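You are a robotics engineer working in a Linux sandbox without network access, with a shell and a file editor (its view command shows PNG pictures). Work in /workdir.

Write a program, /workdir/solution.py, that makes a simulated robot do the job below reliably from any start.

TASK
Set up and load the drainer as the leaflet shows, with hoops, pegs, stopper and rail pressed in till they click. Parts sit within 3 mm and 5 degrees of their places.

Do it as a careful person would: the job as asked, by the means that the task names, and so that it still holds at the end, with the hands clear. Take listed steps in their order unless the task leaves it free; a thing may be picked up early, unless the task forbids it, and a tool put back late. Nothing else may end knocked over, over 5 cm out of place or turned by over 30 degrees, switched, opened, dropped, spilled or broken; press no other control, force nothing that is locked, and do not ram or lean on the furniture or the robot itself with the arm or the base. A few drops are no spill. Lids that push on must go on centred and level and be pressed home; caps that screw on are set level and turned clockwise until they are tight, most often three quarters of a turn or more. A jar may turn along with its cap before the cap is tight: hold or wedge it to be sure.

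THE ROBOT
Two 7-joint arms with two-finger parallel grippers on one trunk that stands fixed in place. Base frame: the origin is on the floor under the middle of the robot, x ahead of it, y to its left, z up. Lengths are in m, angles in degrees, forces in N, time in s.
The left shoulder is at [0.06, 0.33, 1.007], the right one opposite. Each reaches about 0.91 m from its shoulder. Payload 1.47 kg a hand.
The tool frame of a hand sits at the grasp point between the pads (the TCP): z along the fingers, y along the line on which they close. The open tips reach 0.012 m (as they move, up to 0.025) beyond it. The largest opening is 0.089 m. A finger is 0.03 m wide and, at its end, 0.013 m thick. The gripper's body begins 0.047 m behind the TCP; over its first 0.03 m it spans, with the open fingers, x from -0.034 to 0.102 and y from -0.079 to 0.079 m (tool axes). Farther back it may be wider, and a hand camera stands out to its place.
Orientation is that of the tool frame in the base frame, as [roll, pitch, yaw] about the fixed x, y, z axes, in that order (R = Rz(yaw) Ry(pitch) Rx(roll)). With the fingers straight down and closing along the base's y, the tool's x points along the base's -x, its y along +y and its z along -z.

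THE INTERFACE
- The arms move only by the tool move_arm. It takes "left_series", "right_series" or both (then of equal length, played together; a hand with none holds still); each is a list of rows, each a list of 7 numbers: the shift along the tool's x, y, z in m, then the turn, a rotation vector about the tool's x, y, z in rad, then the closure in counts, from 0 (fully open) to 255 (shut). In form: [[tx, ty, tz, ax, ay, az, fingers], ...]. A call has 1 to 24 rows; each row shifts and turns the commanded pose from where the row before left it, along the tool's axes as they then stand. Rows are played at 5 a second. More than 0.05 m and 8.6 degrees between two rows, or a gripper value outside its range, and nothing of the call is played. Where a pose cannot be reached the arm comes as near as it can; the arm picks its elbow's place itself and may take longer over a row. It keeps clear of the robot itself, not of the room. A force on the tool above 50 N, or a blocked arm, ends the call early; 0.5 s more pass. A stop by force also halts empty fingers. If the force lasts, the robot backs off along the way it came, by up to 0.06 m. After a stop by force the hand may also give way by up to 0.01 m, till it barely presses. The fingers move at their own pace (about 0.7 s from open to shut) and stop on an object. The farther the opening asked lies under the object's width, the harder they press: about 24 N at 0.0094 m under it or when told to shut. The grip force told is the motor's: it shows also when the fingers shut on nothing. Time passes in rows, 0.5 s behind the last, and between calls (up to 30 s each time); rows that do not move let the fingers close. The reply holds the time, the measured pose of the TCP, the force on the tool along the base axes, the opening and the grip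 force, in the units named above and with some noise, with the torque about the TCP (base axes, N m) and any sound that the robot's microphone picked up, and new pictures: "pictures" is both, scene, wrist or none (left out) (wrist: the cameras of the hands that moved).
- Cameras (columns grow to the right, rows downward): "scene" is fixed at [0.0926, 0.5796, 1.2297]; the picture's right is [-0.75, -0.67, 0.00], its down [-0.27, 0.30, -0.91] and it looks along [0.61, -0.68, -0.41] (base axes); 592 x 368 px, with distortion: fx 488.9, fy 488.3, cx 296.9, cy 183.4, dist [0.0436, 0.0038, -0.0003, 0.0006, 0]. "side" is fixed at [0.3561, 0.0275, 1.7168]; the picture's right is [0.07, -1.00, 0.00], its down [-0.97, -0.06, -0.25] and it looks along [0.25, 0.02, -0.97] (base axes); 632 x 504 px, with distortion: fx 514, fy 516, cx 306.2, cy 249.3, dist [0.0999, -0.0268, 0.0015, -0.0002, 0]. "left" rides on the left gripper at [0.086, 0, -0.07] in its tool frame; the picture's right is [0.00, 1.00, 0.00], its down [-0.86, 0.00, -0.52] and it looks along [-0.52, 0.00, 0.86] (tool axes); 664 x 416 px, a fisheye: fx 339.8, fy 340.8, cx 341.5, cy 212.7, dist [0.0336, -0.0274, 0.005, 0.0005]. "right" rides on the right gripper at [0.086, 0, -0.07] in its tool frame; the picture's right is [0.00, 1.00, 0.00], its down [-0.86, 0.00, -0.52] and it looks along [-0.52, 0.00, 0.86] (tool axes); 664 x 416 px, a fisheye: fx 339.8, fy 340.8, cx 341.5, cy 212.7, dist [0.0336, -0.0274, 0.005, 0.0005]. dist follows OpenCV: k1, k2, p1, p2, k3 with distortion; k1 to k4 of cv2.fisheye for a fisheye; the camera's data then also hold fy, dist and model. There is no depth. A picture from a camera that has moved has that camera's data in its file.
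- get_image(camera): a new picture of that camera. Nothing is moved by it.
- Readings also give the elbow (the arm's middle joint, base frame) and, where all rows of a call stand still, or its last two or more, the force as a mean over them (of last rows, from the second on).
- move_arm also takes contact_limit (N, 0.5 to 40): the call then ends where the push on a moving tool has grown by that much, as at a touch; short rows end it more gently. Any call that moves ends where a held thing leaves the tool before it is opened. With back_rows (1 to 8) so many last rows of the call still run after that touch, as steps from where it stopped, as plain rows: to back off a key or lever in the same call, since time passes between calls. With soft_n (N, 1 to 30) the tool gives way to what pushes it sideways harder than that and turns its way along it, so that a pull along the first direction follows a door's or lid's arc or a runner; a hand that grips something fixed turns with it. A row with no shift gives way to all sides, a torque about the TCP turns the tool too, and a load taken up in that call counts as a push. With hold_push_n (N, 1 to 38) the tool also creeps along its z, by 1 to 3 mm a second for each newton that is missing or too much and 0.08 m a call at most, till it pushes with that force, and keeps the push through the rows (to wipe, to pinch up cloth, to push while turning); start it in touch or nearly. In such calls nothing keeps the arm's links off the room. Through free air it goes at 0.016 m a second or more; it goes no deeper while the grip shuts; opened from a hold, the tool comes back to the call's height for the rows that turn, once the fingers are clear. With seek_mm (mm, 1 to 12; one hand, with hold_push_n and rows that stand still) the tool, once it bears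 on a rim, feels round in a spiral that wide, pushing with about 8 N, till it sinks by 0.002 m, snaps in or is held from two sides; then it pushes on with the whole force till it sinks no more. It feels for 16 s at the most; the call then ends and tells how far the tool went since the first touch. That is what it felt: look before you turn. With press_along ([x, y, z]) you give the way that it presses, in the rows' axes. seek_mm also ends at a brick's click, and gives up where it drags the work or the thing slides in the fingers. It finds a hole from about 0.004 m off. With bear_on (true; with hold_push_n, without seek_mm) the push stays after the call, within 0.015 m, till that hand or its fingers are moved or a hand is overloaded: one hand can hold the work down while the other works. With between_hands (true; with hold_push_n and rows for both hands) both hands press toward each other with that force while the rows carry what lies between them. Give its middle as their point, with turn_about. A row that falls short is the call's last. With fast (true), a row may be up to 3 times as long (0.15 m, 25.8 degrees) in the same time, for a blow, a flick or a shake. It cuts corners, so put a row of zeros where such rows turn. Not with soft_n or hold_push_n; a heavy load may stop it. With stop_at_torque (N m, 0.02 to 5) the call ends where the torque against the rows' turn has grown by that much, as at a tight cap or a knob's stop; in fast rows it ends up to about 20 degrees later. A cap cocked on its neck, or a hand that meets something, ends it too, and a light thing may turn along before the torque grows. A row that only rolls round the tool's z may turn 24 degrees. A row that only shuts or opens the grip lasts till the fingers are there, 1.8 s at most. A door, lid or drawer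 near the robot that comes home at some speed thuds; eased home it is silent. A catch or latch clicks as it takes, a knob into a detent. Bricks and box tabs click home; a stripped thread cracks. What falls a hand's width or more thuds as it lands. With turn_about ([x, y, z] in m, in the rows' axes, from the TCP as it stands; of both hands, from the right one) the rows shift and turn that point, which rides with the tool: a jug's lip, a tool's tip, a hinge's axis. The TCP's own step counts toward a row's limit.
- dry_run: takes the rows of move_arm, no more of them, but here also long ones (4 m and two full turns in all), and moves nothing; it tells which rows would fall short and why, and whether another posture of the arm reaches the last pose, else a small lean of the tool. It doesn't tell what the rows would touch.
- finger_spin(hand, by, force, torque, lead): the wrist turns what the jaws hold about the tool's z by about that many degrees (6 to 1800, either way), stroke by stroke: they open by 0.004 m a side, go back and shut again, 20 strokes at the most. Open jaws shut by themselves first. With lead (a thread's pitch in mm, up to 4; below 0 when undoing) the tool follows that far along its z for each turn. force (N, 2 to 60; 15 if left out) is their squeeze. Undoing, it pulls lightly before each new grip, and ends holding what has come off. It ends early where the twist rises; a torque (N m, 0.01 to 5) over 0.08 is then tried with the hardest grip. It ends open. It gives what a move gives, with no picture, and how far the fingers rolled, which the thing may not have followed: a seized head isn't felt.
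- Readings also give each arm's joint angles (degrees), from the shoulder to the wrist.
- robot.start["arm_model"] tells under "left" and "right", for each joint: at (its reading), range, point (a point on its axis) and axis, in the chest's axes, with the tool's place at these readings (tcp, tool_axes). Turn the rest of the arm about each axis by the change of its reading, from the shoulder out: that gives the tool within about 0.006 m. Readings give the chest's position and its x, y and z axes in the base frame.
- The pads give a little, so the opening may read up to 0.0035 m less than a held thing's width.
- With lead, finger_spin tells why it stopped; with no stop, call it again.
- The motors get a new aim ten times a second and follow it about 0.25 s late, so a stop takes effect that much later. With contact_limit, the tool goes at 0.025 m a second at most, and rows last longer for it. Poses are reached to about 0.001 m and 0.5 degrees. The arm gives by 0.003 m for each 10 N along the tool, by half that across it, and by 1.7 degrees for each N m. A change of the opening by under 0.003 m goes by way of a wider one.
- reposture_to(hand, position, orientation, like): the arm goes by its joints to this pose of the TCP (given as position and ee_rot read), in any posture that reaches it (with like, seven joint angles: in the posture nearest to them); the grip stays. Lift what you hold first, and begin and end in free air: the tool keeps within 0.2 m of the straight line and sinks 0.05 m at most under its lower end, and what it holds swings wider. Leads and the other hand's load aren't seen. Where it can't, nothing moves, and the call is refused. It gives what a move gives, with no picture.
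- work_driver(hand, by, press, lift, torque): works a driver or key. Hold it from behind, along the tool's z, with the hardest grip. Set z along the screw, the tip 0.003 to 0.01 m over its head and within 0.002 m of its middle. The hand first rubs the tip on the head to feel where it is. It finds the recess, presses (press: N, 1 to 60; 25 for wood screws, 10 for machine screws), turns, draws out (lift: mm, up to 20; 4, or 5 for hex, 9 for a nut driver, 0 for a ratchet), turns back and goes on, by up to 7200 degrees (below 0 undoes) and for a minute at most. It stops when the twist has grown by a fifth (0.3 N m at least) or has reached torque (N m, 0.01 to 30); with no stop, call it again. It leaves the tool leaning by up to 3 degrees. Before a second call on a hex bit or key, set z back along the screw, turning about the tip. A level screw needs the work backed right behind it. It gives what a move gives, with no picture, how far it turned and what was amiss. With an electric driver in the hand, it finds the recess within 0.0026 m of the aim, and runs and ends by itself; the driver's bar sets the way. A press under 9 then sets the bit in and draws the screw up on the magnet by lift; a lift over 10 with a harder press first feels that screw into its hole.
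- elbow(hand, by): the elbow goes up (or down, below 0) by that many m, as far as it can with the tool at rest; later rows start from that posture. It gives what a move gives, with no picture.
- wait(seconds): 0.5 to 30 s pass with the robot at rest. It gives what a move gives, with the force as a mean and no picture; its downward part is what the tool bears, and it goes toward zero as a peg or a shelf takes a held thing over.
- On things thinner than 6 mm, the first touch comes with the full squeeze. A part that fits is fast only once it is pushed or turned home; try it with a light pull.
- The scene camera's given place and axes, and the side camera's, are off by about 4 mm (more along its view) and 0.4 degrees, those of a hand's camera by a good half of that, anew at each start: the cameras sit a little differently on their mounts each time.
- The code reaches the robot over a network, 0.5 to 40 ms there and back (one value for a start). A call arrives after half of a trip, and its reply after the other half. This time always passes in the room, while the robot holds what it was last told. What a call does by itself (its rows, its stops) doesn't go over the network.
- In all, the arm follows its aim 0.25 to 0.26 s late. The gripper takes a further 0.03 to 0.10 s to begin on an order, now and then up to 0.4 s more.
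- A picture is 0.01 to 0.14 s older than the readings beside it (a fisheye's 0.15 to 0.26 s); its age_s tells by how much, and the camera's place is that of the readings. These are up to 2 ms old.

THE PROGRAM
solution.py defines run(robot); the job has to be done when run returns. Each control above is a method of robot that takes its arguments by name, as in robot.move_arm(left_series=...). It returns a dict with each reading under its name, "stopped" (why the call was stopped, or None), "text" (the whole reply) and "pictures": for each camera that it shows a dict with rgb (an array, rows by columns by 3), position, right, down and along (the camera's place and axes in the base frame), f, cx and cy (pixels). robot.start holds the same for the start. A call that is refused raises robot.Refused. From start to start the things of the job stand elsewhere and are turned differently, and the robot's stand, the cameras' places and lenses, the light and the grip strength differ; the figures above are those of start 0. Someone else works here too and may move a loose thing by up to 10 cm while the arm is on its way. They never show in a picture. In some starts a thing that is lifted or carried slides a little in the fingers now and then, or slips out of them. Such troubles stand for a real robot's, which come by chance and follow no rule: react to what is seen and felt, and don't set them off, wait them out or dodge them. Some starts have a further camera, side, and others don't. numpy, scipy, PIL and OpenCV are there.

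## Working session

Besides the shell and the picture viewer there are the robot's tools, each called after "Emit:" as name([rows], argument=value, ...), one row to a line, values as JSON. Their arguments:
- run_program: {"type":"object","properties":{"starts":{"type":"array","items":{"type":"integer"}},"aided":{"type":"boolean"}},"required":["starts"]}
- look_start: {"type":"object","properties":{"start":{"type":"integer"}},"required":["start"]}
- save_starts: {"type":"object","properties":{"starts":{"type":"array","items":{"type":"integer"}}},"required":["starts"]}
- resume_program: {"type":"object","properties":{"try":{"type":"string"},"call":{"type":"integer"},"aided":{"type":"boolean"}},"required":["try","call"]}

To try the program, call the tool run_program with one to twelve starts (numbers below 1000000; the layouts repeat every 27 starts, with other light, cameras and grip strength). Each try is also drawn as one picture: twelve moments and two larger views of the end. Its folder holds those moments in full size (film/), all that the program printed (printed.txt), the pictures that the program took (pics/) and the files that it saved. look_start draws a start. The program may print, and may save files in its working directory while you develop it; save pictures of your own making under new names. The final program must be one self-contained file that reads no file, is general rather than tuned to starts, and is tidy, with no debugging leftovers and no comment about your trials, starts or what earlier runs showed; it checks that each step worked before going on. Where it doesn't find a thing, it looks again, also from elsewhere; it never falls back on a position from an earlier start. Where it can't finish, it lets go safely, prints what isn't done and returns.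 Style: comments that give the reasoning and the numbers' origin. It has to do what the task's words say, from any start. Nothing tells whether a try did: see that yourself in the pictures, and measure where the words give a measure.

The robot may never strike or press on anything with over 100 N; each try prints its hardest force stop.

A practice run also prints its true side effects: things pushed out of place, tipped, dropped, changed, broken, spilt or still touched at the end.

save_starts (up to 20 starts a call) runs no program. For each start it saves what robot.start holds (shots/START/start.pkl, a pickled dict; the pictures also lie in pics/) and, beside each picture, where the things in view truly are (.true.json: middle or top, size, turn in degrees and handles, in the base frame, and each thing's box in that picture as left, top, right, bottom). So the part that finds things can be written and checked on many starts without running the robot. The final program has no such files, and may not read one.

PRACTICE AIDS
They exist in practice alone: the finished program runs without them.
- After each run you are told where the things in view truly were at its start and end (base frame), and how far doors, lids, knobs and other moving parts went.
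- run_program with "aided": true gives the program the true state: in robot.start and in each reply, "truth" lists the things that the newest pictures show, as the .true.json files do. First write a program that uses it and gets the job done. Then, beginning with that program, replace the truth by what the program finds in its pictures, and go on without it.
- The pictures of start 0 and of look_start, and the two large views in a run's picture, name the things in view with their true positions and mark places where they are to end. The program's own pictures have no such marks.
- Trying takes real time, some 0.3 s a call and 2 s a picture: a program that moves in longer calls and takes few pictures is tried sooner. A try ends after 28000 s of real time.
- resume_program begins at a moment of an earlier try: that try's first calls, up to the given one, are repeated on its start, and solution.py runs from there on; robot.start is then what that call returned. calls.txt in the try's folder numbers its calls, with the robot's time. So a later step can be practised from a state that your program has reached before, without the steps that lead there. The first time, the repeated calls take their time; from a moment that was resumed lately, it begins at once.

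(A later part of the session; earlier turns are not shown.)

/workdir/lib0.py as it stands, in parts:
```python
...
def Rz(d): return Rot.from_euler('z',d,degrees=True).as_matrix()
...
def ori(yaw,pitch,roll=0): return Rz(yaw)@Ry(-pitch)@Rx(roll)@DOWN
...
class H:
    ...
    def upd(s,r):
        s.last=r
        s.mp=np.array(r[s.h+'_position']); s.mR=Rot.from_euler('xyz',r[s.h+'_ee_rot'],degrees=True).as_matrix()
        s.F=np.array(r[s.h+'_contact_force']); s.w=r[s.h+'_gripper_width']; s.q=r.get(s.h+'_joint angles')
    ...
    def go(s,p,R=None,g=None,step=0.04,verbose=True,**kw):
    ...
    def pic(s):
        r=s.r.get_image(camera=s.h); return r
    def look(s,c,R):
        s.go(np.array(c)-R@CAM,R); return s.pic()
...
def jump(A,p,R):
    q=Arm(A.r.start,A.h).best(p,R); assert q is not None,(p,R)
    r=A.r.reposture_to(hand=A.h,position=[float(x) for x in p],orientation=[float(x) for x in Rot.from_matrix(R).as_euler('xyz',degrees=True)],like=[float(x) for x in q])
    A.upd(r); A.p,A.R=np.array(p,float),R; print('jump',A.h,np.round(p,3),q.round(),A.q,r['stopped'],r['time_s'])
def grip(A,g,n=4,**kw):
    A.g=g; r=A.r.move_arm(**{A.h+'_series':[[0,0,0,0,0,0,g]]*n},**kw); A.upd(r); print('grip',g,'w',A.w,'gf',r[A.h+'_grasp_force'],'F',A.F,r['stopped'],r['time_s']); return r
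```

View /workdir/v/a.png

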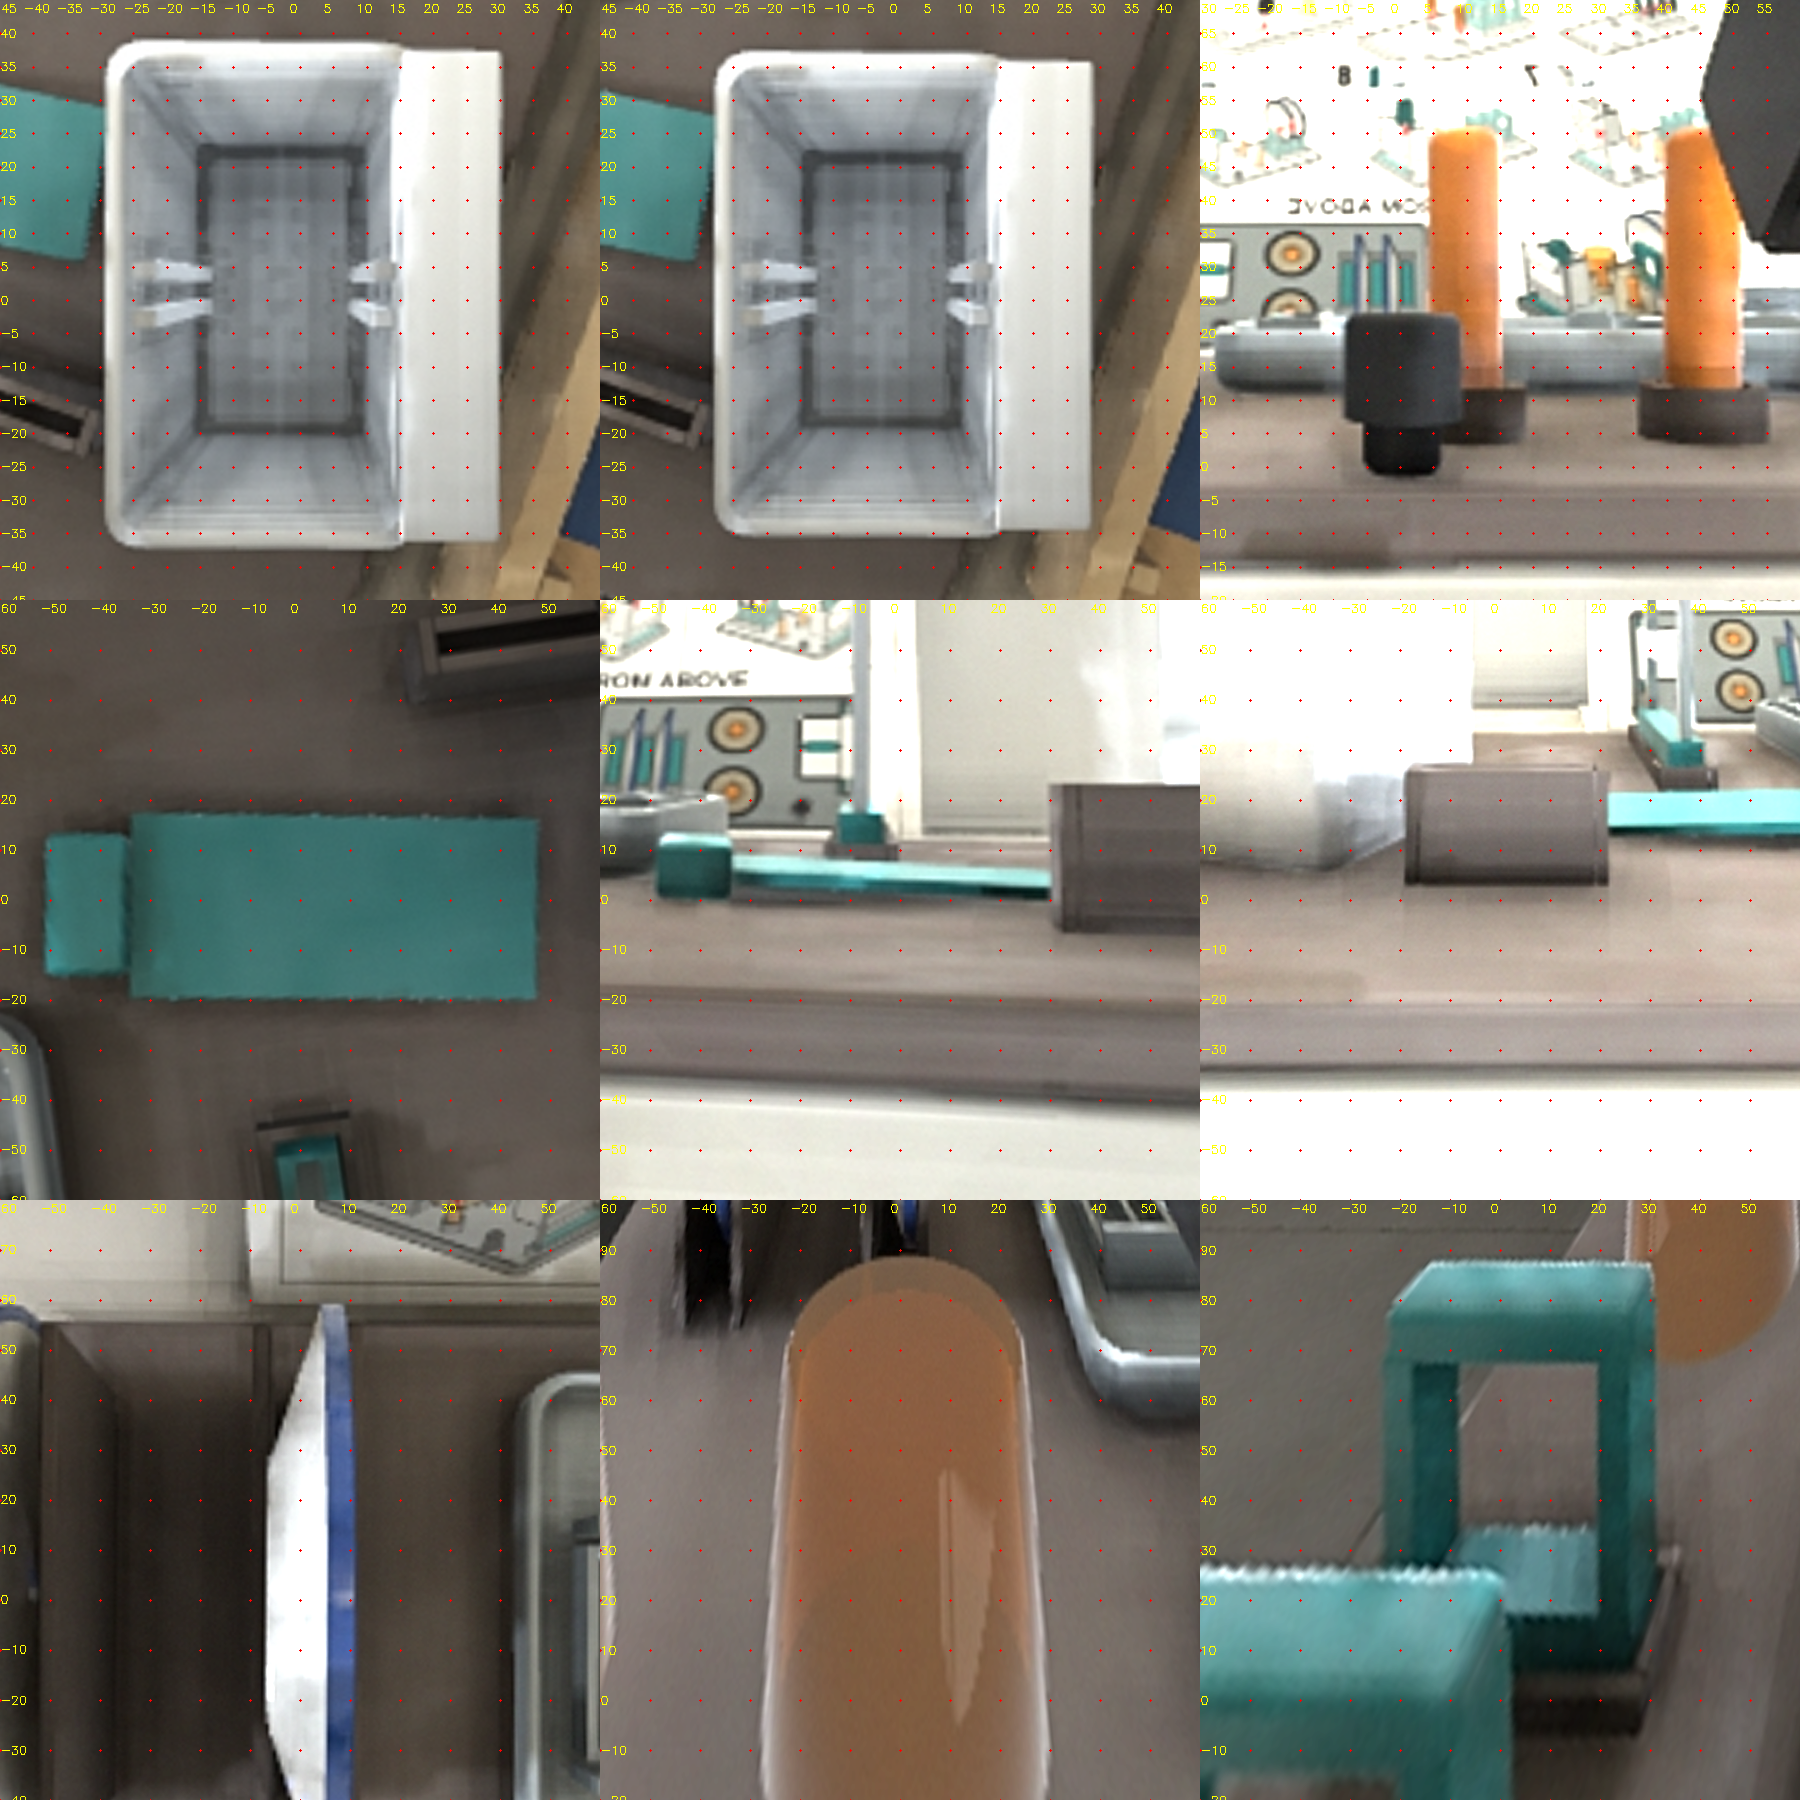

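```bash
cd /workdir; cat >> lib0.py <<'E'
def cnt(w): return float(np.clip(round((0.0888-w)/0.000349),0,255))
def tip(w): return 0.025-0.06+np.sqrt(0.06**2-(w/2-0.007)**2)
def extra(r): return [l for l in r['text'].split('\n') if not l.startswith(('left_','right_','chest','time_s'))]
def tru(robot,name,cam='side'):
    r=robot.get_image(camera=cam); T=[t for t in r['truth'] if name in t['name']]
    print('TRUTH',[(t['name'],t['centre'],t.get('yaw'),t.get('tilt')) for t in T]); return T
def settle(A,p,R=None):
    r=A.go(p,R,verbose=False); A.upd(A.r.wait(seconds=0.5))
    print('settled',((A.mp-A.p)*1000).round(1),np.degrees(Rot.from_matrix(A.mR@A.R.T).as_rotvec()).round(2),A.q)
E
cat > e4.py <<'E'
def run(robot):
    R=H(robot,'right'); L=H(robot,'left'); y0=-0.005; X=0.7015; Z=0.752; up=np.array([0,0,1.])
    L.go([0.40,0.35,1.10])
    jump(R,[0.50,-0.28,1.0],ori(0,15)); jump(L,[0.50,0.30,1.0],ori(0,15))
    def job(A,name,src,dst,hg,w,O,depth,probe):
        src=np.array(src); dst=np.array(dst)
        off=hg*up-O[:,2]*(tip(w)-0.012)
        A.go(src+off+0.12*up,O,g=cnt(w+0.016),verbose=False); settle(A,src+off+0.02*up); settle(A,src+off)
        grip(A,255); A.pic()
        A.go(src+off+0.02*up,step=0.01); A.go(src+off+0.12*up); A.go(dst+off+0.13*up)
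        settle(A,dst+off+(depth+0.003)*up); A.pic()
        if probe:
            for i in range(40):
                r=A.go(A.p-0.001*up,verbose=False); print('  left %.1f cmd %.1f'%((A.mp-dst-off)[2]*1000,(A.p-dst-off)[2]*1000),((A.mp-A.p)*1000).round(1),A.F,r[A.h+'_torque'],extra(r))
                if A.F[2]>32 or r['stopped']: break
        else:
            r=A.go(dst+off+0.006*up,step=0.003,contact_limit=4); print(extra(r))
            d=A.R.T@-up
            r=robot.move_arm(**{A.h+'_series':[[0,0,0,0,0,0,255]]*10},hold_push_n=25,seek_mm=3,press_along=[float(x) for x in d]); A.upd(r)
            print('  seek',((A.mp-dst-off)*1000).round(1),A.F,extra(r)); A.p,A.R=A.mp.copy(),A.mR.copy()
            A.upd(robot.wait(seconds=0.5)); print(A.mp,A.F)
        r=A.go(A.p+0.003*up); grip(A,cnt(w+0.006)); A.go(A.p+0.10*up); tru(robot,name)
    for i in range(3):
        job(L,'hoop',[0.5615,y0+0.11-0.045*i,Z],[X,y0+0.11-0.03*i,Z+0.004],0.070,0.012,ori(0,20),0.016,i<2)
    L.go([0.50,0.30,1.0])
    for i in range(2):
        job(R,'peg',[0.5615,y0-0.03-0.045*i,Z],[X+0.035-0.07*i,y0-0.008,Z+0.004],0.046,0.014,ori(0,20),0.016,i<1)
    job(R,'stopper',[0.607,-0.322,Z],[X-0.052,y0-0.075,Z+0.008],0.022,0.018,ori(0,0),0.008,True)
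    job(R,'rail',[0.7115,y0-0.185,Z],[X+0.015,y0-0.117,Z+0.004],0.105,0.006,ori(0,20),0.016,True)
    R.look([0.70,-0.05,1.05],ori(0,25))
E
cat lib0.py e4.py > solution.py
```

```text
(no output)
```

Emit:
run_program(starts=[0], aided=true)

```text
start 0: the program ran to its end; ended at 297 s after 326 calls; force stops 0; side effects: none; picture: runs/007_start0/film.png
truly, at the start (base frame, m): drainer base middle [0.701, -0.005, 0.767], turned -90.0 degrees; hooked cutlery cup middle [0.711, -0.283, 0.796], turned 17.0 degrees; cup divider middle [0.593, -0.141, 0.756], turned 25.0 degrees; saucer middle [0.716, 0.191, 0.813], turned -90.0 degrees; saucer middle [0.716, 0.256, 0.813], turned -90.0 degrees; amber tea glass middle [0.571, 0.185, 0.788], turned -90.0 degrees; amber tea glass middle [0.571, 0.275, 0.788], turned -90.0 degrees; saucer hoop middle [0.561, 0.105, 0.791], turned -90.0 degrees; saucer hoop middle [0.561, 0.06, 0.791], turned -90.0 degrees; saucer hoop middle [0.561, 0.015, 0.791], turned -90.0 degrees; orange peg middle [0.561, -0.035, 0.781], turned -90.0 degrees; orange peg middle [0.561, -0.08, 0.781], turned -90.0 degrees; black drain stopper middle [0.607, -0.322, 0.764], turned 60.0 degrees; steel rail middle [0.711, -0.19, 0.812], turned -90.0 degrees
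truly, at the end (base frame, m): drainer base middle [0.705, -0.004, 0.767], turned -90.0 degrees; hooked cutlery cup middle [0.712, -0.283, 0.796], turned 17.0 degrees; cup divider middle [0.593, -0.141, 0.756], turned 25.0 degrees; saucer middle [0.717, 0.191, 0.813], turned -90.0 degrees; saucer middle [0.717, 0.256, 0.813], turned -90.0 degrees; amber tea glass middle [0.572, 0.185, 0.788], turned -90.0 degrees; amber tea glass middle [0.572, 0.275, 0.788], turned -90.0 degrees; saucer hoop middle [0.705, 0.106, 0.799], turned -90.0 degrees; saucer hoop middle [0.705, 0.076, 0.799], turned -90.0 degrees; saucer hoop middle [0.705, 0.046, 0.799], turned -90.0 degrees; orange peg middle [0.74, -0.012, 0.789], turned -88.0 degrees; orange peg middle [0.67, -0.012, 0.789], turned -90.0 degrees; black drain stopper middle [0.652, -0.08, 0.772], turned 61.0 degrees; steel rail middle [0.72, -0.121, 0.82], turned -90.0 degrees; brown parts board middle [0.657, -0.005, 0.778], turned -90.0 degrees; drainer leaflet middle [0.899, -0.005, 0.873], turned -90.0 degrees
, -230.0]"]
  left 6.9 cmd -9.0 [ 2.   0.5 15.9] [-8.5 -2.  16.8] [-0.05, -0.01, 0.01] ["right joints allow a turn about the tool's z of: [180.0, -230.0]"]
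  left 6.6 cmd -10.0 [ 2.1  0.5 16.6] [-8.6 -3.9 18.8] [-0.06, -0.07, 0.0] ["right joints allow a turn about the tool's z of: [180.0, -230.0]"]
  left 6.2 cmd -11.0 [ 2.1  0.6 17.2] [-9.9 -2.3 18.5] [-0.05, -0.1, -0.01] ["right joints allow a turn about the tool's z of: [180.0, -230.0]"]
  left 3.3 cmd -12.0 [ 3.4  0.6 15.3] [-5.8 -2.1 14.8] [0.02, -0.19, 0.03] ["right joints allow a turn about the tool's z of: [180.0, -230.0]"]
  left 3.3 cmd -13.0 [ 3.4  0.6 16.3] [-6.9 -2.5 15.8] [-0.02, -0.17, 0.05] ["right joints allow a turn about the tool's z of: [180.0, -230.0]"]
  left 3.2 cmd -14.0 [ 3.4  0.6 17.2] [-7.3 -3.4 18.4] [-0.05, -0.14, 0.03] ["right joints allow a turn about the tool's z of: [180.0, -230.0]"]
  left 3.2 cmd -15.0 [ 3.5  0.6 18.2] [-6.3 -2.3 19. ] [-0.02, -0.11, 0.03] ["right joints allow a turn about the tool's z of: [180.0, -230.0]"]
  left 3.1 cmd -16.0 [ 3.5  0.7 19.1] [-6.8 -2.8 19. ] [-0.04, -0.16, 0.0] ["right joints allow a turn about the tool's z of: [180.0, -230.0]"]
  left 2.8 cmd -17.0 [ 3.6  0.7 19.8] [-5.4 -2.5 19.3] [-0.03, -0.2, 0.02] ["right joints allow a turn about the tool's z of: [180.0, -230.0]"]
  left -3.2 cmd -18.0 [ 4.3  0.8 14.8] [-0.7 -0.9 13.4] [0.03, -0.16, 0.02] ["right joints allow a turn about the tool's z of: [180.0, -230.0]"]
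  left -3.3 cmd -19.0 [ 4.3  0.8 15.7] [-1.4 -1.1 16.4] [-0.01, -0.15, 0.07] ["right joints allow a turn about the tool's z of: [180.0, -230.0]"]
  left -3.3 cmd -20.0 [ 4.3  0.8 16.7] [-1.1 -1.5 15.4] [0.0, -0.16, 0.05] ["right joints allow a turn about the tool's z of: [180.0, -230.0]"]
  left -3.3 cmd -21.0 [ 4.4  0.8 17.7] [-2.6 -2.3 16.1] [-0.03, -0.12, 0.03] ["right joints allow a turn about the tool's z of: [180.0, -230.0]"]
right go [ 0.7121 -0.122   0.8551] err mm [ 4.4  0.8 14.7] deg [ 0.09 -1.4   0.04] F [-2.6 -0.7 14.1] w 0.0049 q [14.1, 35.4, 5.9, 91.0, -17.7, 34.6, 31.2] None t 292.9
grip 220.0 w 0.0121 gf 0.1 F [ 0.2 -0.3  0.7] None 294.8
right go [ 0.7121 -0.122   0.9551] err mm [ 0.2 -1.4 -0.2] deg [-0.19  0.1   0.03] F [ 0.1  0.6 -1.6] w 0.0121 q [13.3, 29.7, 7.7, 85.1, -14.2, 47.4, 27.3] None t 295.9
TRUTH [('steel rail', [0.72, -0.121, 0.82], -90.0, 0)]
right go [ 0.6516 -0.05    0.9502] err mm [ 1.4 -0.4  2. ] deg [0. 0. 0.] F [0.1 1.3 0.5] w 0.0121 q [22.4, 22.3, 6.3, 98.1, -22.0, 39.3, 42.3] None t 297.2
```

```bash
cd /workdir; sed -e 's/\["\(left\|right\) joints allow[^"]*"\]//' -e 's/"\(left\|right\) joints allow[^"]*"//' -e 's/ q \[[^]]*\]//' runs/007_start0/printed.txt | awk '!/^  left/ || $2<7' | cut -c1-260 | head -150
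```

```text
left go [0.4  0.35 1.1 ] err mm [ 0.5 -0.1  0.8] deg [-0.1  0.   0. ] F [ 0.7 -0.6 -0.3] w 0.0888 None t 1.8
jump right [ 0.5  -0.28  1.  ] [  6. -17.   1. 133.  -2.  49.   8.] [7.9, -16.7, -0.4, 133.2, -2.9, 48.8, 8.9] None 5.9
jump left [0.5 0.3 1. ] [  4. -17.  -0. 134.  -2.  49.   5.] [6.0, -17.5, -1.5, 134.1, -2.3, 48.4, 5.9] None 10.5
settled [-1.3  1.4 -0.6] [-0.  0. -0.] [15.0, 13.8, 10.4, 126.2, -26.8, 24.2, 47.7]
settled [ 0.8  1.1 -0.1] [-0.  0. -0.] [15.9, 16.6, 9.0, 126.0, -29.5, 21.8, 50.1]
grip 255 w 0.012 gf 23.7 F [-0.5  0.2  0.6] None 17.6
left go [0.5571 0.105  0.8542] err mm [-0.3 -0.1  0.3] deg [-0.  0. -0.] F [0.1 0.3 0.5] w 0.012 None t 18.8
left go [0.5571 0.105  0.9542] err mm [ 0.1 -2.8  0.7] deg [0.  0.1 0. ] F [ 0.  -0.5  0. ] w 0.012 None t 19.9
left go [0.6971 0.105  0.9682] err mm [1.2 0.4 2.2] deg [-0.09  0.1  -0.03] F [ 1.3 -0.2  0.6] w 0.012 None t 21.2
settled [-1.1 -0.3  0.3] [-0.  0. -0.] [12.3, 34.8, 10.2, 93.8, -22.0, 34.8, 36.1]
  left 6.3 cmd 6.0 [0.3 0.2 0.3] [1.1 0.9 0.1] [0.02, -0.04, -0.03] 
  left 5.1 cmd 5.0 [0.3 0.3 0.1] [1.1 0.7 0. ] [0.04, 0.0, 0.01] 
  left 5.1 cmd 4.0 [0.  0.1 1.1] [0.9 0.6 0.2] [0.05, -0.13, 0.04] 
  left 5.0 cmd 3.0 [0.3 0.1 2. ] [0.7 1.2 1.4] [0.07, -0.04, -0.01] 
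  left 4.9 cmd 2.0 [0.4 0.1 2.9] [-0.6  0.5  3.8] [0.06, 0.01, -0.03] 
  left 4.9 cmd 1.0 [0.6 0.  3.9] [-1.   1.7  4.2] [0.09, -0.01, -0.03] 
  left 4.7 cmd -0.0 [ 1.  -0.1  4.7] [-0.1  1.5  5.1] [0.05, 0.04, -0.02] 
  left 4.5 cmd -1.0 [ 1.3 -0.6  5.5] [-0.5  1.   6.6] [0.11, -0.02, 0.04] 
  left 4.5 cmd -2.0 [ 1.4 -0.6  6.5] [0.2 0.6 6.1] [0.09, -0.02, 0.01] 
  left 4.3 cmd -3.0 [ 2.  -1.   7.3] [-0.3  2.6  6.9] [0.12, -0.01, 0.05] 
  left 4.2 cmd -4.0 [ 2.2 -1.   8.2] [-0.4  0.9  8.3] [0.09, -0.02, 0.04] 
  left 4.1 cmd -5.0 [ 2.4 -1.1  9.1] [0.5 2.2 8. ] [0.11, -0.03, 0.0] 
  left 3.8 cmd -6.0 [ 2.5 -1.3  9.8] [1.  0.1 9.6] [0.09, -0.05, 0.07] 
  left 3.0 cmd -7.0 [ 2.3 -0.8 10. ] [-0.8  1.7 10.1] [0.03, -0.21, 0.0] [, 'heard: snap']
  left 2.9 cmd -8.0 [ 2.1 -0.7 10.9] [-2.3  1.9 10.8] [0.11, -0.18, 0.04] 
  left 2.8 cmd -9.0 [ 2.  -0.7 11.8] [-1.7  1.8 11.4] [0.07, -0.18, 0.01] 
  left 2.8 cmd -10.0 [ 2.1 -0.7 12.8] [-5.1  4.3 14.3] [0.03, -0.21, -0.02] 
  left 2.8 cmd -11.0 [ 2.1 -0.7 13.8] [-6.1  4.2 15.3] [0.05, -0.14, 0.0] 
  left 2.8 cmd -12.0 [ 2.2 -0.8 14.8] [-6.   4.2 16.1] [0.09, -0.09, 0.02] 
  left 2.7 cmd -13.0 [ 2.2 -0.7 15.7] [-5.1  2.1 17. ] [0.1, -0.18, 0.05] 
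  left 2.6 cmd -14.0 [ 2.2 -0.8 16.6] [-7.3  3.8 17.7] [0.13, -0.18, 0.01] 
  left 2.6 cmd -15.0 [ 2.3 -0.8 17.6] [-7.2  3.9 19.4] [0.11, -0.18, 0.06] 
  left 2.5 cmd -16.0 [ 2.3 -0.8 18.5] [-8.   4.6 21.6] [0.11, -0.18, 0.02] 
  left 2.5 cmd -17.0 [ 2.4 -0.8 19.5] [-10.4   5.7  22.2] [0.09, -0.2, 0.01] 
  left 2.6 cmd -18.0 [ 2.5 -0.9 20.6] [-11.3   4.8  22.7] [0.07, -0.29, 0.03] 
  left 2.5 cmd -19.0 [ 2.6 -0.9 21.5] [-12.6   4.3  23.1] [0.07, -0.25, 0.06] 
  left 2.3 cmd -20.0 [ 2.7 -1.  22.3] [-9.8  3.9 24. ] [0.13, -0.24, 0.04] 
  left 2.2 cmd -21.0 [ 2.8 -1.  23.2] [-10.4   3.9  24.4] [0.11, -0.33, 0.01] 
left go [0.6971 0.105  0.8202] err mm [ 2.8 -1.  20.2] deg [-0.37 -1.8  -0.04] F [-7.6  3.5 21.3] w 0.012 None t 52.8
grip 203.0 w 0.0181 gf 0.0 F [0.3 0.3 0.4] None 55.6
left go [0.6971 0.105  0.9202] err mm [ 0.3 -0.2  1.2] deg [-0.09 -0.   -0.03] F [-0.3  0.8  0.4] w 0.0181 None t 56.7
TRUTH [('saucer hoop', [0.702, 0.105, 0.799], -90.0, 0), ('saucer hoop', [0.561, 0.06, 0.791], -90.0, 0), ('saucer hoop', [0.561, 0.015, 0.791], -90.0, 0)]
settled [-0.4  1.9  3.7] [0. 0. 0.] [19.2, 16.9, 11.1, 120.7, -28.3, 27.9, 52.8]
settled [-0.6  2.1  3.5] [0. 0. 0.] [20.1, 19.2, 9.8, 121.0, -30.7, 25.4, 55.1]
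grip 255 w 0.012 gf 24.5 F [-0.9  0.3  0. ] None 63.7
left go [0.5571 0.06   0.8542] err mm [0.8 0.8 2.8] deg [-0.  0. -0.] F [ 0.3  0.  -0.1] w 0.012 None t 64.9
left go [0.5571 0.06   0.9542] err mm [ 1.7 -0.1  2.8] deg [-0.09 -0.   -0.03] F [-0.4 -1.4  0.9] w 0.012 None t 66.1
left go [0.6971 0.075  0.9682] err mm [ 1.1 -0.2  2.7] deg [-0.09 -0.   -0.03] F [ 0.  -1.4  0.7] w 0.012 None t 67.5
settled [1.3 0.9 1.2] [-0.  0. -0.] [16.3, 37.0, 8.7, 89.6, -21.5, 36.8, 37.7]
  left 6.6 cmd -15.0 [ 1.9 -0.7 21.6] [-13.8   5.8  21.8] [0.12, -0.08, -0.01] 
  left 6.2 cmd -16.0 [ 1.8 -0.8 22.2] [-13.3   5.8  22.8] [0.1, -0.13, 0.01] 
  left 6.1 cmd -17.0 [ 1.9 -0.8 23.1] [-14.1   5.7  23.7] [0.14, -0.14, 0.03] 
  left 6.0 cmd -18.0 [ 2.  -0.8 24. ] [-14.1   4.9  25.1] [0.11, -0.16, 0.01] 
  left 6.0 cmd -19.0 [ 2.1 -0.9 25. ] [-15.1   6.   27.1] [0.11, -0.12, 0.02] 
  left 5.8 cmd -20.0 [ 2.3 -0.9 25.8] [-15.9   7.5  27.6] [0.12, -0.21, 0.0] 
  left 5.8 cmd -21.0 [ 2.5 -1.  26.8] [-15.4   5.8  26.9] [0.13, -0.21, 0.01] 
left go [0.6971 0.075  0.8202] err mm [ 2.6 -1.  23.8] deg [-0.28 -1.6  -0.01] F [-13.7   5.7  24.5] w 0.012 None t 99.2
grip 203.0 w 0.0178 gf 0.0 F [ 1.3 -0.6 -0.4] None 101.6
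left go [0.6971 0.075  0.9202] err mm [2.7 0.2 4.8] deg [ 0.09 -0.2  -0.07] F [ 0.3 -0.4  0.2] w 0.0178 None t 102.9
TRUTH [('saucer hoop', [0.703, 0.104, 0.799], -90.0, 0), ('saucer hoop', [0.703, 0.074, 0.799], -90.0, 0), ('saucer hoop', [0.561, 0.015, 0.791], -90.0, 0)]
settled [2.2 0.2 6.4] [-0.09  0.1  -0.13] [25.7, 21.0, 9.3, 113.7, -27.8, 31.7, 55.9]
settled [1.3 0.4 5.1] [-0.09  0.   -0.13] [26.4, 23.1, 8.2, 114.4, -29.8, 29.0, 57.9]
grip 255 w 0.0121 gf 24.2 F [-0.5  0.8  0.1] None 109.7
left go [0.5571 0.015  0.8542] err mm [0.7 0.6 4.6] deg [-0.09  0.1  -0.03] F [-0.6  0.   0.1] w 0.0121 None t 110.8
left go [0.5571 0.015  0.9542] err mm [2.1 0.7 5. ] deg [-0.09  0.1  -0.13] F [ 0.2 -0.2 -0.2] w 0.0121 None t 112.0
left go [0.6971 0.045  0.9682] err mm [ 4.6 -0.4  4.9] deg [-0.19  0.1  -0.07] F [ 0.3 -0.5 -0.2] w 0.0121 None t 113.3
settled [2.1 0.2 4.1] [-0.09  0.   -0.13] [20.3, 39.4, 7.2, 85.0, -20.5, 39.3, 39.1]
left go [0.6971 0.045  0.8442] err mm [ 2.4 -0.1  4.8] deg [-0.09 -0.1  -0.13] F [ 0.8 -1.3 -1. ] w 0.0121 None t 117.1

  seek [ 2.8 -0.5  8.6] [ 0.  -0.1  0. ] [, 'the left tool went since the first touch: [0.0001, 0.0, -0.0016]', 'heard: snap', 'stopped in row 10 (left hand): it sank and bears again, or is held from two sides; the commanded pose is now the measured one']
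[0.6999 0.0445 0.8468] [-0.5  0.2  0.4]
left go [0.6999 0.0445 0.8498] err mm [ 0.  0. -3.] deg [0. 0. 0.] F [-0.5 -1.6 -5. ] w 0.0121 None t 127.2
grip 203.0 w 0.0179 gf 0.2 F [-0.8  0.5 -0.7] None 129.6
left go [0.6999 0.0445 0.9498] err mm [ 0.4  1.9 -1.7] deg [-0.   0.2 -0. ] F [ 0.5  1.2 -1.6] w 0.0179 None t 130.7
TRUTH [('saucer hoop', [0.703, 0.104, 0.799], -90.0, 0), ('saucer hoop', [0.703, 0.074, 0.799], -90.0, 0), ('saucer hoop', [0.703, 0.044, 0.799], -90.0, 0)]
left go [0.5 0.3 1. ] err mm [-0.4 -0.2  0. ] deg [-0.09 -0.1  -0.03] F [0.  0.8 0. ] w 0.0179 None t 133.0
settled [-1.6 -0.1 -1. ] [-0.28  0.2   0.2 ] [22.3, 22.4, 10.4, 117.4, -32.8, 27.2, 58.8]
settled [-1.6 -0.8 -0.4] [-0.28  0.2   0.2 ] [23.3, 24.7, 8.9, 117.5, -34.9, 24.9, 60.8]
grip 255 w 0.014 gf 23.5 F [-0.6 -1.2  0.7] None 140.6
right go [ 0.5571 -0.035   0.8302] err mm [-1.6 -1.3 -0.4] deg [-0.28  0.2   0.2 ] F [ 0.6  0.5 -0.5] w 0.014 None t 141.8
right go [ 0.5571 -0.035   0.9302] err mm [ 0.1 -0.8 -1.5] deg [-0.28  0.3   0.1 ] F [ 0.   1.1 -0.3] w 0.014 None t 142.9
right go [ 0.7321 -0.013   0.9442] err mm [-2.2  2.9  0.2] deg [-0.28  0.2   0.2 ] F [-0.7  0.1  0.3] w 0.014 None t 144.4
settled [-2.4  1.9 -3.2] [-0.28  0.2   0.2 ] [21.5, 51.8, 9.3, 68.9, -23.5, 44.1, 40.8]
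  left 5.7 cmd 7.0 [-0.5 -0.3 -1.3] [ 2.6 -0.4  1.5] [-0.03, -0.15, -0.02] 
  left 5.2 cmd 6.0 [-0.6 -0.4 -0.8] [ 2.8 -1.4  0.8] [-0.03, -0.15, -0.03] 
  left 4.8 cmd 5.0 [-0.6 -0.2 -0.2] [ 2.2 -0.9  1.3] [-0.07, -0.14, 0.0] 
  left 4.8 cmd 4.0 [-0.6 -0.1  0.8] [ 1.9 -1.6  1.3] [-0.07, -0.12, -0.04] 
  left 4.7 cmd 3.0 [-0.8 -0.2  1.7] [ 3.4 -1.7  2.1] [0.0, -0.2, 0.03] 
  left 4.7 cmd 2.0 [-0.6  0.1  2.7] [ 0.9 -2.4  5.5] [-0.14, -0.08, 0.0] 
  left 4.6 cmd 1.0 [-0.6  0.1  3.6] [ 2.3 -1.2  5.6] [-0.09, -0.07, -0.01] 
  left 4.5 cmd -0.0 [-0.1  0.4  4.5] [-0.4 -2.   5.7] [-0.14, -0.02, -0.01] 
  left 4.5 cmd -1.0 [-0.3  0.4  5.5] [ 1.7 -2.   7.6] [-0.13, -0.08, 0.0] 
  left 4.4 cmd -2.0 [-0.1  0.4  6.4] [-0.6 -2.2  8.3] [-0.09, -0.01, 0.0] 
  left 3.6 cmd -3.0 [-0.1 -0.3  6.6] [-1.1 -2.8  7.6] [-0.01, -0.1, 0.03] [, 'heard: snap']
  left 3.6 cmd -4.0 [-0.1 -0.3  7.6] [-1.1 -4.2  9.9] [-0.06, -0.08, -0.04] 
  left 3.6 cmd -5.0 [ 0.  -0.2  8.6] [-5.6 -4.4 11.9] [-0.1, 0.04, -0.05] 
  left 3.6 cmd -6.0 [ 0.  -0.1  9.6] [-4.3 -5.2 11.5] [-0.12, 0.04, 0.01] 
  left 3.6 cmd -7.0 [ 0.  -0.1 10.6] [-4.3 -5.4 13.6] [-0.15, 0.08, -0.04] 
  left 3.6 cmd -8.0 [ 0.1 -0.1 11.6] [-5.9 -6.3 14.6] [-0.14, 0.1, -0.05] 
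  left 3.6 cmd -9.0 [-0.1 -0.1 12.6] [-4.9 -4.8 15.6] [-0.16, 0.05, -0.06] 
  left 3.6 cmd -10.0 [ 0.  -0.1 13.6] [-5.  -5.9 15.7] [-0.13, 0.03, -0.05] 
  left 3.6 cmd -11.0 [ 0.   0.  14.6] [-7.3 -5.6 18.7] [-0.18, 0.1, -0.03] 
  left 3.6 cmd -12.0 [ 0.1  0.  15.6] [-7.9 -5.4 17.6] [-0.2, 0.09, -0.03] 
  left 3.5 cmd -13.0 [ 0.   0.1 16.5] [-7.5 -5.5 20. ] [-0.2, 0.11, -0.01] 
  left 3.5 cmd -14.0 [ 0.1  0.1 17.5] [-8.3 -5.4 20.3] [-0.21, 0.1, 0.0] 
  left 3.5 cmd -15.0 [ 0.2  0.1 18.5] [-10.   -6.2  21.5] [-0.22, 0.15, -0.06] 
  left 3.4 cmd -16.0 [ 0.2  0.2 19.4] [-9.8 -7.9 22.2] [-0.2, 0.1, -0.02] 
  left 3.4 cmd -17.0 [ 0.2  0.2 20.4] [-8.6 -6.4 22.9] [-0.21, 0.09, -0.06] 
  left -2.6 cmd -18.0 [ 1.5  0.2 15.4] [-2.6 -5.1 15.4] [-0.11, -0.04, -0.05] 
  left -3.1 cmd -19.0 [ 1.6  0.1 15.9] [-1.3 -3.2 17. ] [-0.13, -0.03, 0.0] 
  left -3.1 cmd -20.0 [ 1.6  0.1 16.9] [-1.6 -5.3 17.3] [-0.1, -0.01, -0.06] 
  left -3.1 cmd -21.0 [ 1.7  0.2 17.9] [-5.6 -6.2 19.5] [-0.16, 0.05, -0.06] 
right go [ 0.7321 -0.013   0.7962] err mm [ 1.7  0.2 14.9] deg [-0.09 -0.7   0.07] F [-4.6 -4.6 16.6] w 0.014 None t 176.0
grip 197.0 w 0.0195 gf 0.1 F [ 0.5  0.  -0.7] None 178.4
right go [ 0.7321 -0.013   0.8962] err mm [ 0.6  0.2 -1.4] deg [-0.28  0.1   0.1 ] F [ 0.5  0.1 -0.4] w 0.0195 None t 179.7
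TRUTH [('orange peg', [0.738, -0.013, 0.789], -88.0, 0), ('orange peg', [0.561, -0.08, 0.781], -90.0, 0)]
settled [-0.4 -0.7  0.1] [-0.28  0.1   0.1 ] [20.2, 18.6, 7.5, 123.3, -30.2, 23.3, 53.1]
settled [-0.3 -1.5  2.3] [-0.28  0.1   0.1 ] [21.2, 20.9, 6.0, 123.3, -32.4, 21.1, 55.2]
grip 255 w 0.0141 gf 23.0 F [0.3 1.7 0.4] None 188.1
right go [ 0.5571 -0.08    0.8302] err mm [-0.1 -0.6  2. ] deg [-0.28  0.1   0.1 ] F [-0.3 -0.5 -0.3] w 0.0141 None t 189.4
right go [ 0.5571 -0.08    0.9302] err mm [-2.2 -0.7  1.1] deg [-0.28  0.2   0.1 ] F [ 0.3  0.6 -0.2] w 0.0141 None t 190.5
right go [ 0.6621 -0.013   0.9442] err mm [-0.1 -0.5  0.8] deg [-0.28  0.1   0.1 ] F [0.7 0.6 0.7] w 0.0141 None t 191.8
settled [-0.9  0.4  0.8] [-0.28  0.1   0.1 ] [23.5, 38.5, 7.7, 90.8, -25.2, 36.0, 47.3]
right go [ 0.6621 -0.013   0.8202] err mm [-0.2 -0.1 10.3] deg [-0.09 -0.5   0.07] F [ 1.6  0.1 -0.5] w 0.0141 stopped in row 5 (right hand): the force on the tool changed by as much as was asked; the commanded pose now lies on the row's line, as far along as 
[, "stopped in row 5 (right hand): the force on the tool changed by as much as was asked; the commanded pose now lies on the row's line, as far along as the tool got"]
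  seek [1.5 0.3 6.2] [ 0.5 -0.2  0.7] [, 'the right tool went since the first touch: [0.0014, 0.0008, -0.0099]', 'heard: snap', 'stopped in row 10 (right hand): it sank and bears again, or is held from two sides; the commanded pose is now the measured one']
[ 0.6636 -0.0127  0.8204] [0.6 0.2 0.5]
right go [ 0.6636 -0.0127  0.8234] err mm [ 0.  0. -3.] deg [0. 0. 0.] F [ 2.7  0.7 -4.1] w 0.0141 None t 200.1
grip 197.0 w 0.0197 gf 0.0 F [-0.6  0.5  0.1] None 202.1
right go [ 0.6636 -0.0127  0.9234] err mm [ 0.2 -1.1 -1.1] deg [-0.   0.1  0. ] F [-0.1  0.7  0.6] w 0.0197 None t 203.9
TRUTH [('orange peg', [0.738, -0.013, 0.789], -88.0, 0), ('orange peg', [0.668, -0.013, 0.789], -90.0, 0)]
settled [-0.5  1.2  0.6] [ 0.1 -0.2  0.1] [-5.1, 26.3, 6.6, 109.8, -4.1, 43.9, 3.6]
settled [0.6 1.  0.6] [ 0.  -0.2  0.2] [-4.9, 28.7, 6.3, 110.0, -4.5, 41.4, 3.8]
grip 255 w 0.0178 gf 23.3 F [-0.5  0.1  0.2] None 213.2
right go [ 0.607 -0.322  0.807] err mm [ 0.2 -0.5  1. ] deg [ 0.1 -0.2  0.2] F [1.  0.6 0.4] w 0.0178 None t 214.3
right go [ 0.607 -0.322  0.907] err mm [ 0.  -0.2  0.2] deg [ 0.1 -0.1  0.2] F [-0.8  0.7  0.1] w 0.0178 None t 215.4
right go [ 0.6495 -0.08    0.925 ] err mm [-0.5 -0.7 -1.4] deg [ 0.  -0.1  0.1] F [-0.8  0.3 -0.3] w 0.0178 None t 217.5
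settled [ 1.8 -1.4 -0.9] [ 0.  -0.1  0.1] [14.0, 44.1, 12.1, 81.2, -10.2, 55.6, 28.5]
  left 6.9 cmd 8.0 [ 0.4  0.2 -1.1] [-0.3  0.4  0.3] [0.0, 0.03, 0.0] 
  left 6.2 cmd 7.0 [ 0.5 -0.1 -0.8] [-0.4  0.4  0.5] [0.05, -0.03, 0.02] 
  left 5.7 cmd 6.0 [ 0.8  0.  -0.3] [0.9 0.9 1.2] [-0.02, -0.01, -0.02] 
  left 3.8 cmd 5.0 [ 0.9  0.1 -1.2] [0.5 0.4 0.7] [0.04, -0.06, -0.01] 
  left 3.7 cmd 4.0 [ 0.9  0.1 -0.3] [0.6 0.4 0.5] [0.01, -0.03, 0.01] 
  left 2.7 cmd 3.0 [ 1.1  0.1 -0.3] [1.2 0.2 0.1] [0.03, 0.01, 0.01] 
  left 1.6 cmd 2.0 [ 1.1  0.2 -0.4] [ 0.1 -0.2  0.2] [0.0, -0.05, 0.0] 
  left 1.5 cmd 1.0 [1.  0.  0.5] [1.1 0.5 0.7] [0.03, -0.03, -0.02] 
  left 1.4 cmd 0.0 [1.2 0.  1.4] [0.4 0.3 3.6] [-0.02, -0.02, 0.0] 
  left 1.4 cmd -1.0 [1.2 0.  2.4] [-0.1  0.6  4.3] [0.03, 0.01, -0.01] 
  left 1.3 cmd -2.0 [ 1.1 -0.1  3.3] [-0.9  0.7  4.7] [0.0, 0.02, 0.01] 
  left 1.3 cmd -3.0 [ 1.2 -0.1  4.3] [-0.2  1.3  6.6] [0.02, 0.04, -0.04] 
```

```bash
cd /workdir; cat >> lib0.py <<'E'
def extra(r): return [l for l in r['text'].split('\n') if not l.startswith(('left_','right_','chest','time_s')) and 'joints allow' not in l]
def servo(A,p,R=None,tol=0.0004,n=5):
    p=np.array(p,float); R=A.R if R is None else R
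    A.go(p,R,verbose=False); o=[]
    for i in range(n):
        e=p-A.mp; er=Rot.from_matrix(R@A.mR.T).as_rotvec(); o.append((e*1000).round(1).tolist())
        if np.abs(e).max()<tol: break
        A.go(A.p+e,Rot.from_rotvec(er).as_matrix()@A.R,verbose=False)
    A.p,A.R=p,R
    print('servo',o,((p-A.mp)*1000).round(1))
E
cat > e5.py <<'E'
def run(robot):
    R=H(robot,'right'); L=H(robot,'left'); y0=-0.004; X=0.705; Z=0.752; up=np.array([0,0,1.])
    def lower(A,dz,lim=3):
        r=A.go(A.p-dz*up,step=0.005,contact_limit=lim); print(extra(r))
    # cup
    O=Rz(17+90)@ori(0,15); c=np.array([0.712,-0.283,Z]); off=0.082*up-O[:,2]*(tip(0.057)-0.012)
    R.go([0.6,-0.25,0.97],ori(0,15),g=0)
    R.go(c+off+0.10*up,O); servo(R,c+off); grip(R,255); R.pic(); R.go(c+off+0.15*up); tru(robot,'cup')
    O=ori(0,15); off=0.082*up-O[:,2]*(tip(0.057)-0.012); d=np.array([X+0.015,y0-0.117+0.003+0.001+0.0155,0.870-0.085])
    R.go(d+off+0.11*up,O); servo(R,d+off+0.025*up); R.pic(); tru(robot,'cup'); lower(R,0.035); print((R.mp-d-off)*1000); grip(R,cnt(0.07)); R.go(R.p+0.08*up); tru(robot,'cup'); R.pic()
    # divider
    hd=np.array([np.sin(np.radians(25)),-np.cos(np.radians(25)),0]); O=ori(-65,-15); head=np.array([0.5935,-0.141,0.758])+0.042*hd
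    p=head+0.008*hd-O[:,2]*(tip(0.026))-0.001*up
    jump(R,p+0.2*up,O); grip(R,cnt(0.045)); servo(R,p+0.02*up); R.pic(); lower(R,0.02,2); grip(R,255); R.pic(); R.go(R.p+0.15*up); T=tru(robot,'divider'); print(R.mp); R.pic()
    Rd=np.stack([np.cross(np.cross(hd,np.cross(up,hd)),hd)*0+np.cross(up,hd),np.zeros(3),hd],1)
    t=np.radians(3); hz=hd*np.cos(t)+up*np.sin(t); hx=np.cross(up,hd); Rd=np.stack([hx,np.cross(hz,hx),hz],1)
    G=Rd.T@R.mR; gp=Rd.T@(R.mp-np.array(T[0]['centre']))
    for s in (1,-1):
        Rg=np.stack([[0,s,0],np.cross(up,[0,s,0]),up],1)
        if (Rg@G)[0,2]>0: break
    cup=tru(robot,'cutlery')[0]['centre']; goal=np.array([cup[0],cup[1]+0.0063,0.785+0.003+0.0495])
    O=Rg@G; p=goal+Rg@gp; print(O.round(2),p)
    jump(R,p+0.14*up,O); servo(R,p+0.09*up); R.pic(); tru(robot,'divider'); lower(R,0.087); print((R.mp-p)*1000); tru(robot,'divider'); grip(R,cnt(0.036)); R.go(R.p+0.08*up); tru(robot,'cup')
    R.go([0.5,-0.3,1.0])
    # saucers
    for i,roll in ((0,0),(1,-8)):
        O=ori(0,20,roll); c=np.array([0.717,0.191+0.065*i,0.813]); off=-ori(0,20)[:,2]*0.048+np.array([0,-0.003,0])-O[:,2]*0.023
        L.go(c+off+0.1*up,O,g=cnt(0.03)); servo(L,c+off); grip(L,255); tru(robot,'saucer'); L.pic(); L.go(L.p+0.12*up); tru(robot,'saucer'); L.pic(); print(L.mp)
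        d=np.array([X,y0+0.095-0.03*i,0.833])
        L.go(d+off+0.1*up); servo(L,d+off+0.075*up); lower(L,0.085); print((L.mp-d-off)*1000); tru(robot,'saucer'); grip(L,cnt(0.022)); L.go(L.p+0.08*up); tru(robot,'saucer'); L.pic()
    for i in (0,1):
        O=ori(0,20); c=np.array([0.572,0.185+0.09*i,Z]); off=0.058*up-O[:,2]*(tip(0.05)-0.012)
        L.go(c+off+0.15*up,O,g=cnt(0.075)); servo(L,c+off); grip(L,cnt(0.04)); L.pic(); L.go(L.p+0.16*up); tru(robot,'glass')
        d=np.array([X+0.035-0.07*i,y0-0.008,0.76])
        L.go(d+off+0.15*up); servo(L,d+off+0.07*up); servo(L,d+off+0.008*up); lower(L,0.015); print((L.mp-d-off)*1000); grip(L,cnt(0.062)); L.go(L.p+0.13*up); tru(robot,'glass')
    L.look([0.70,0.0,1.08],ori(0,25)); L.look([0.55,0.0,1.0],ori(0,55))
E
cat lib0.py e5.py > solution.py
```

```text
(no output)
```

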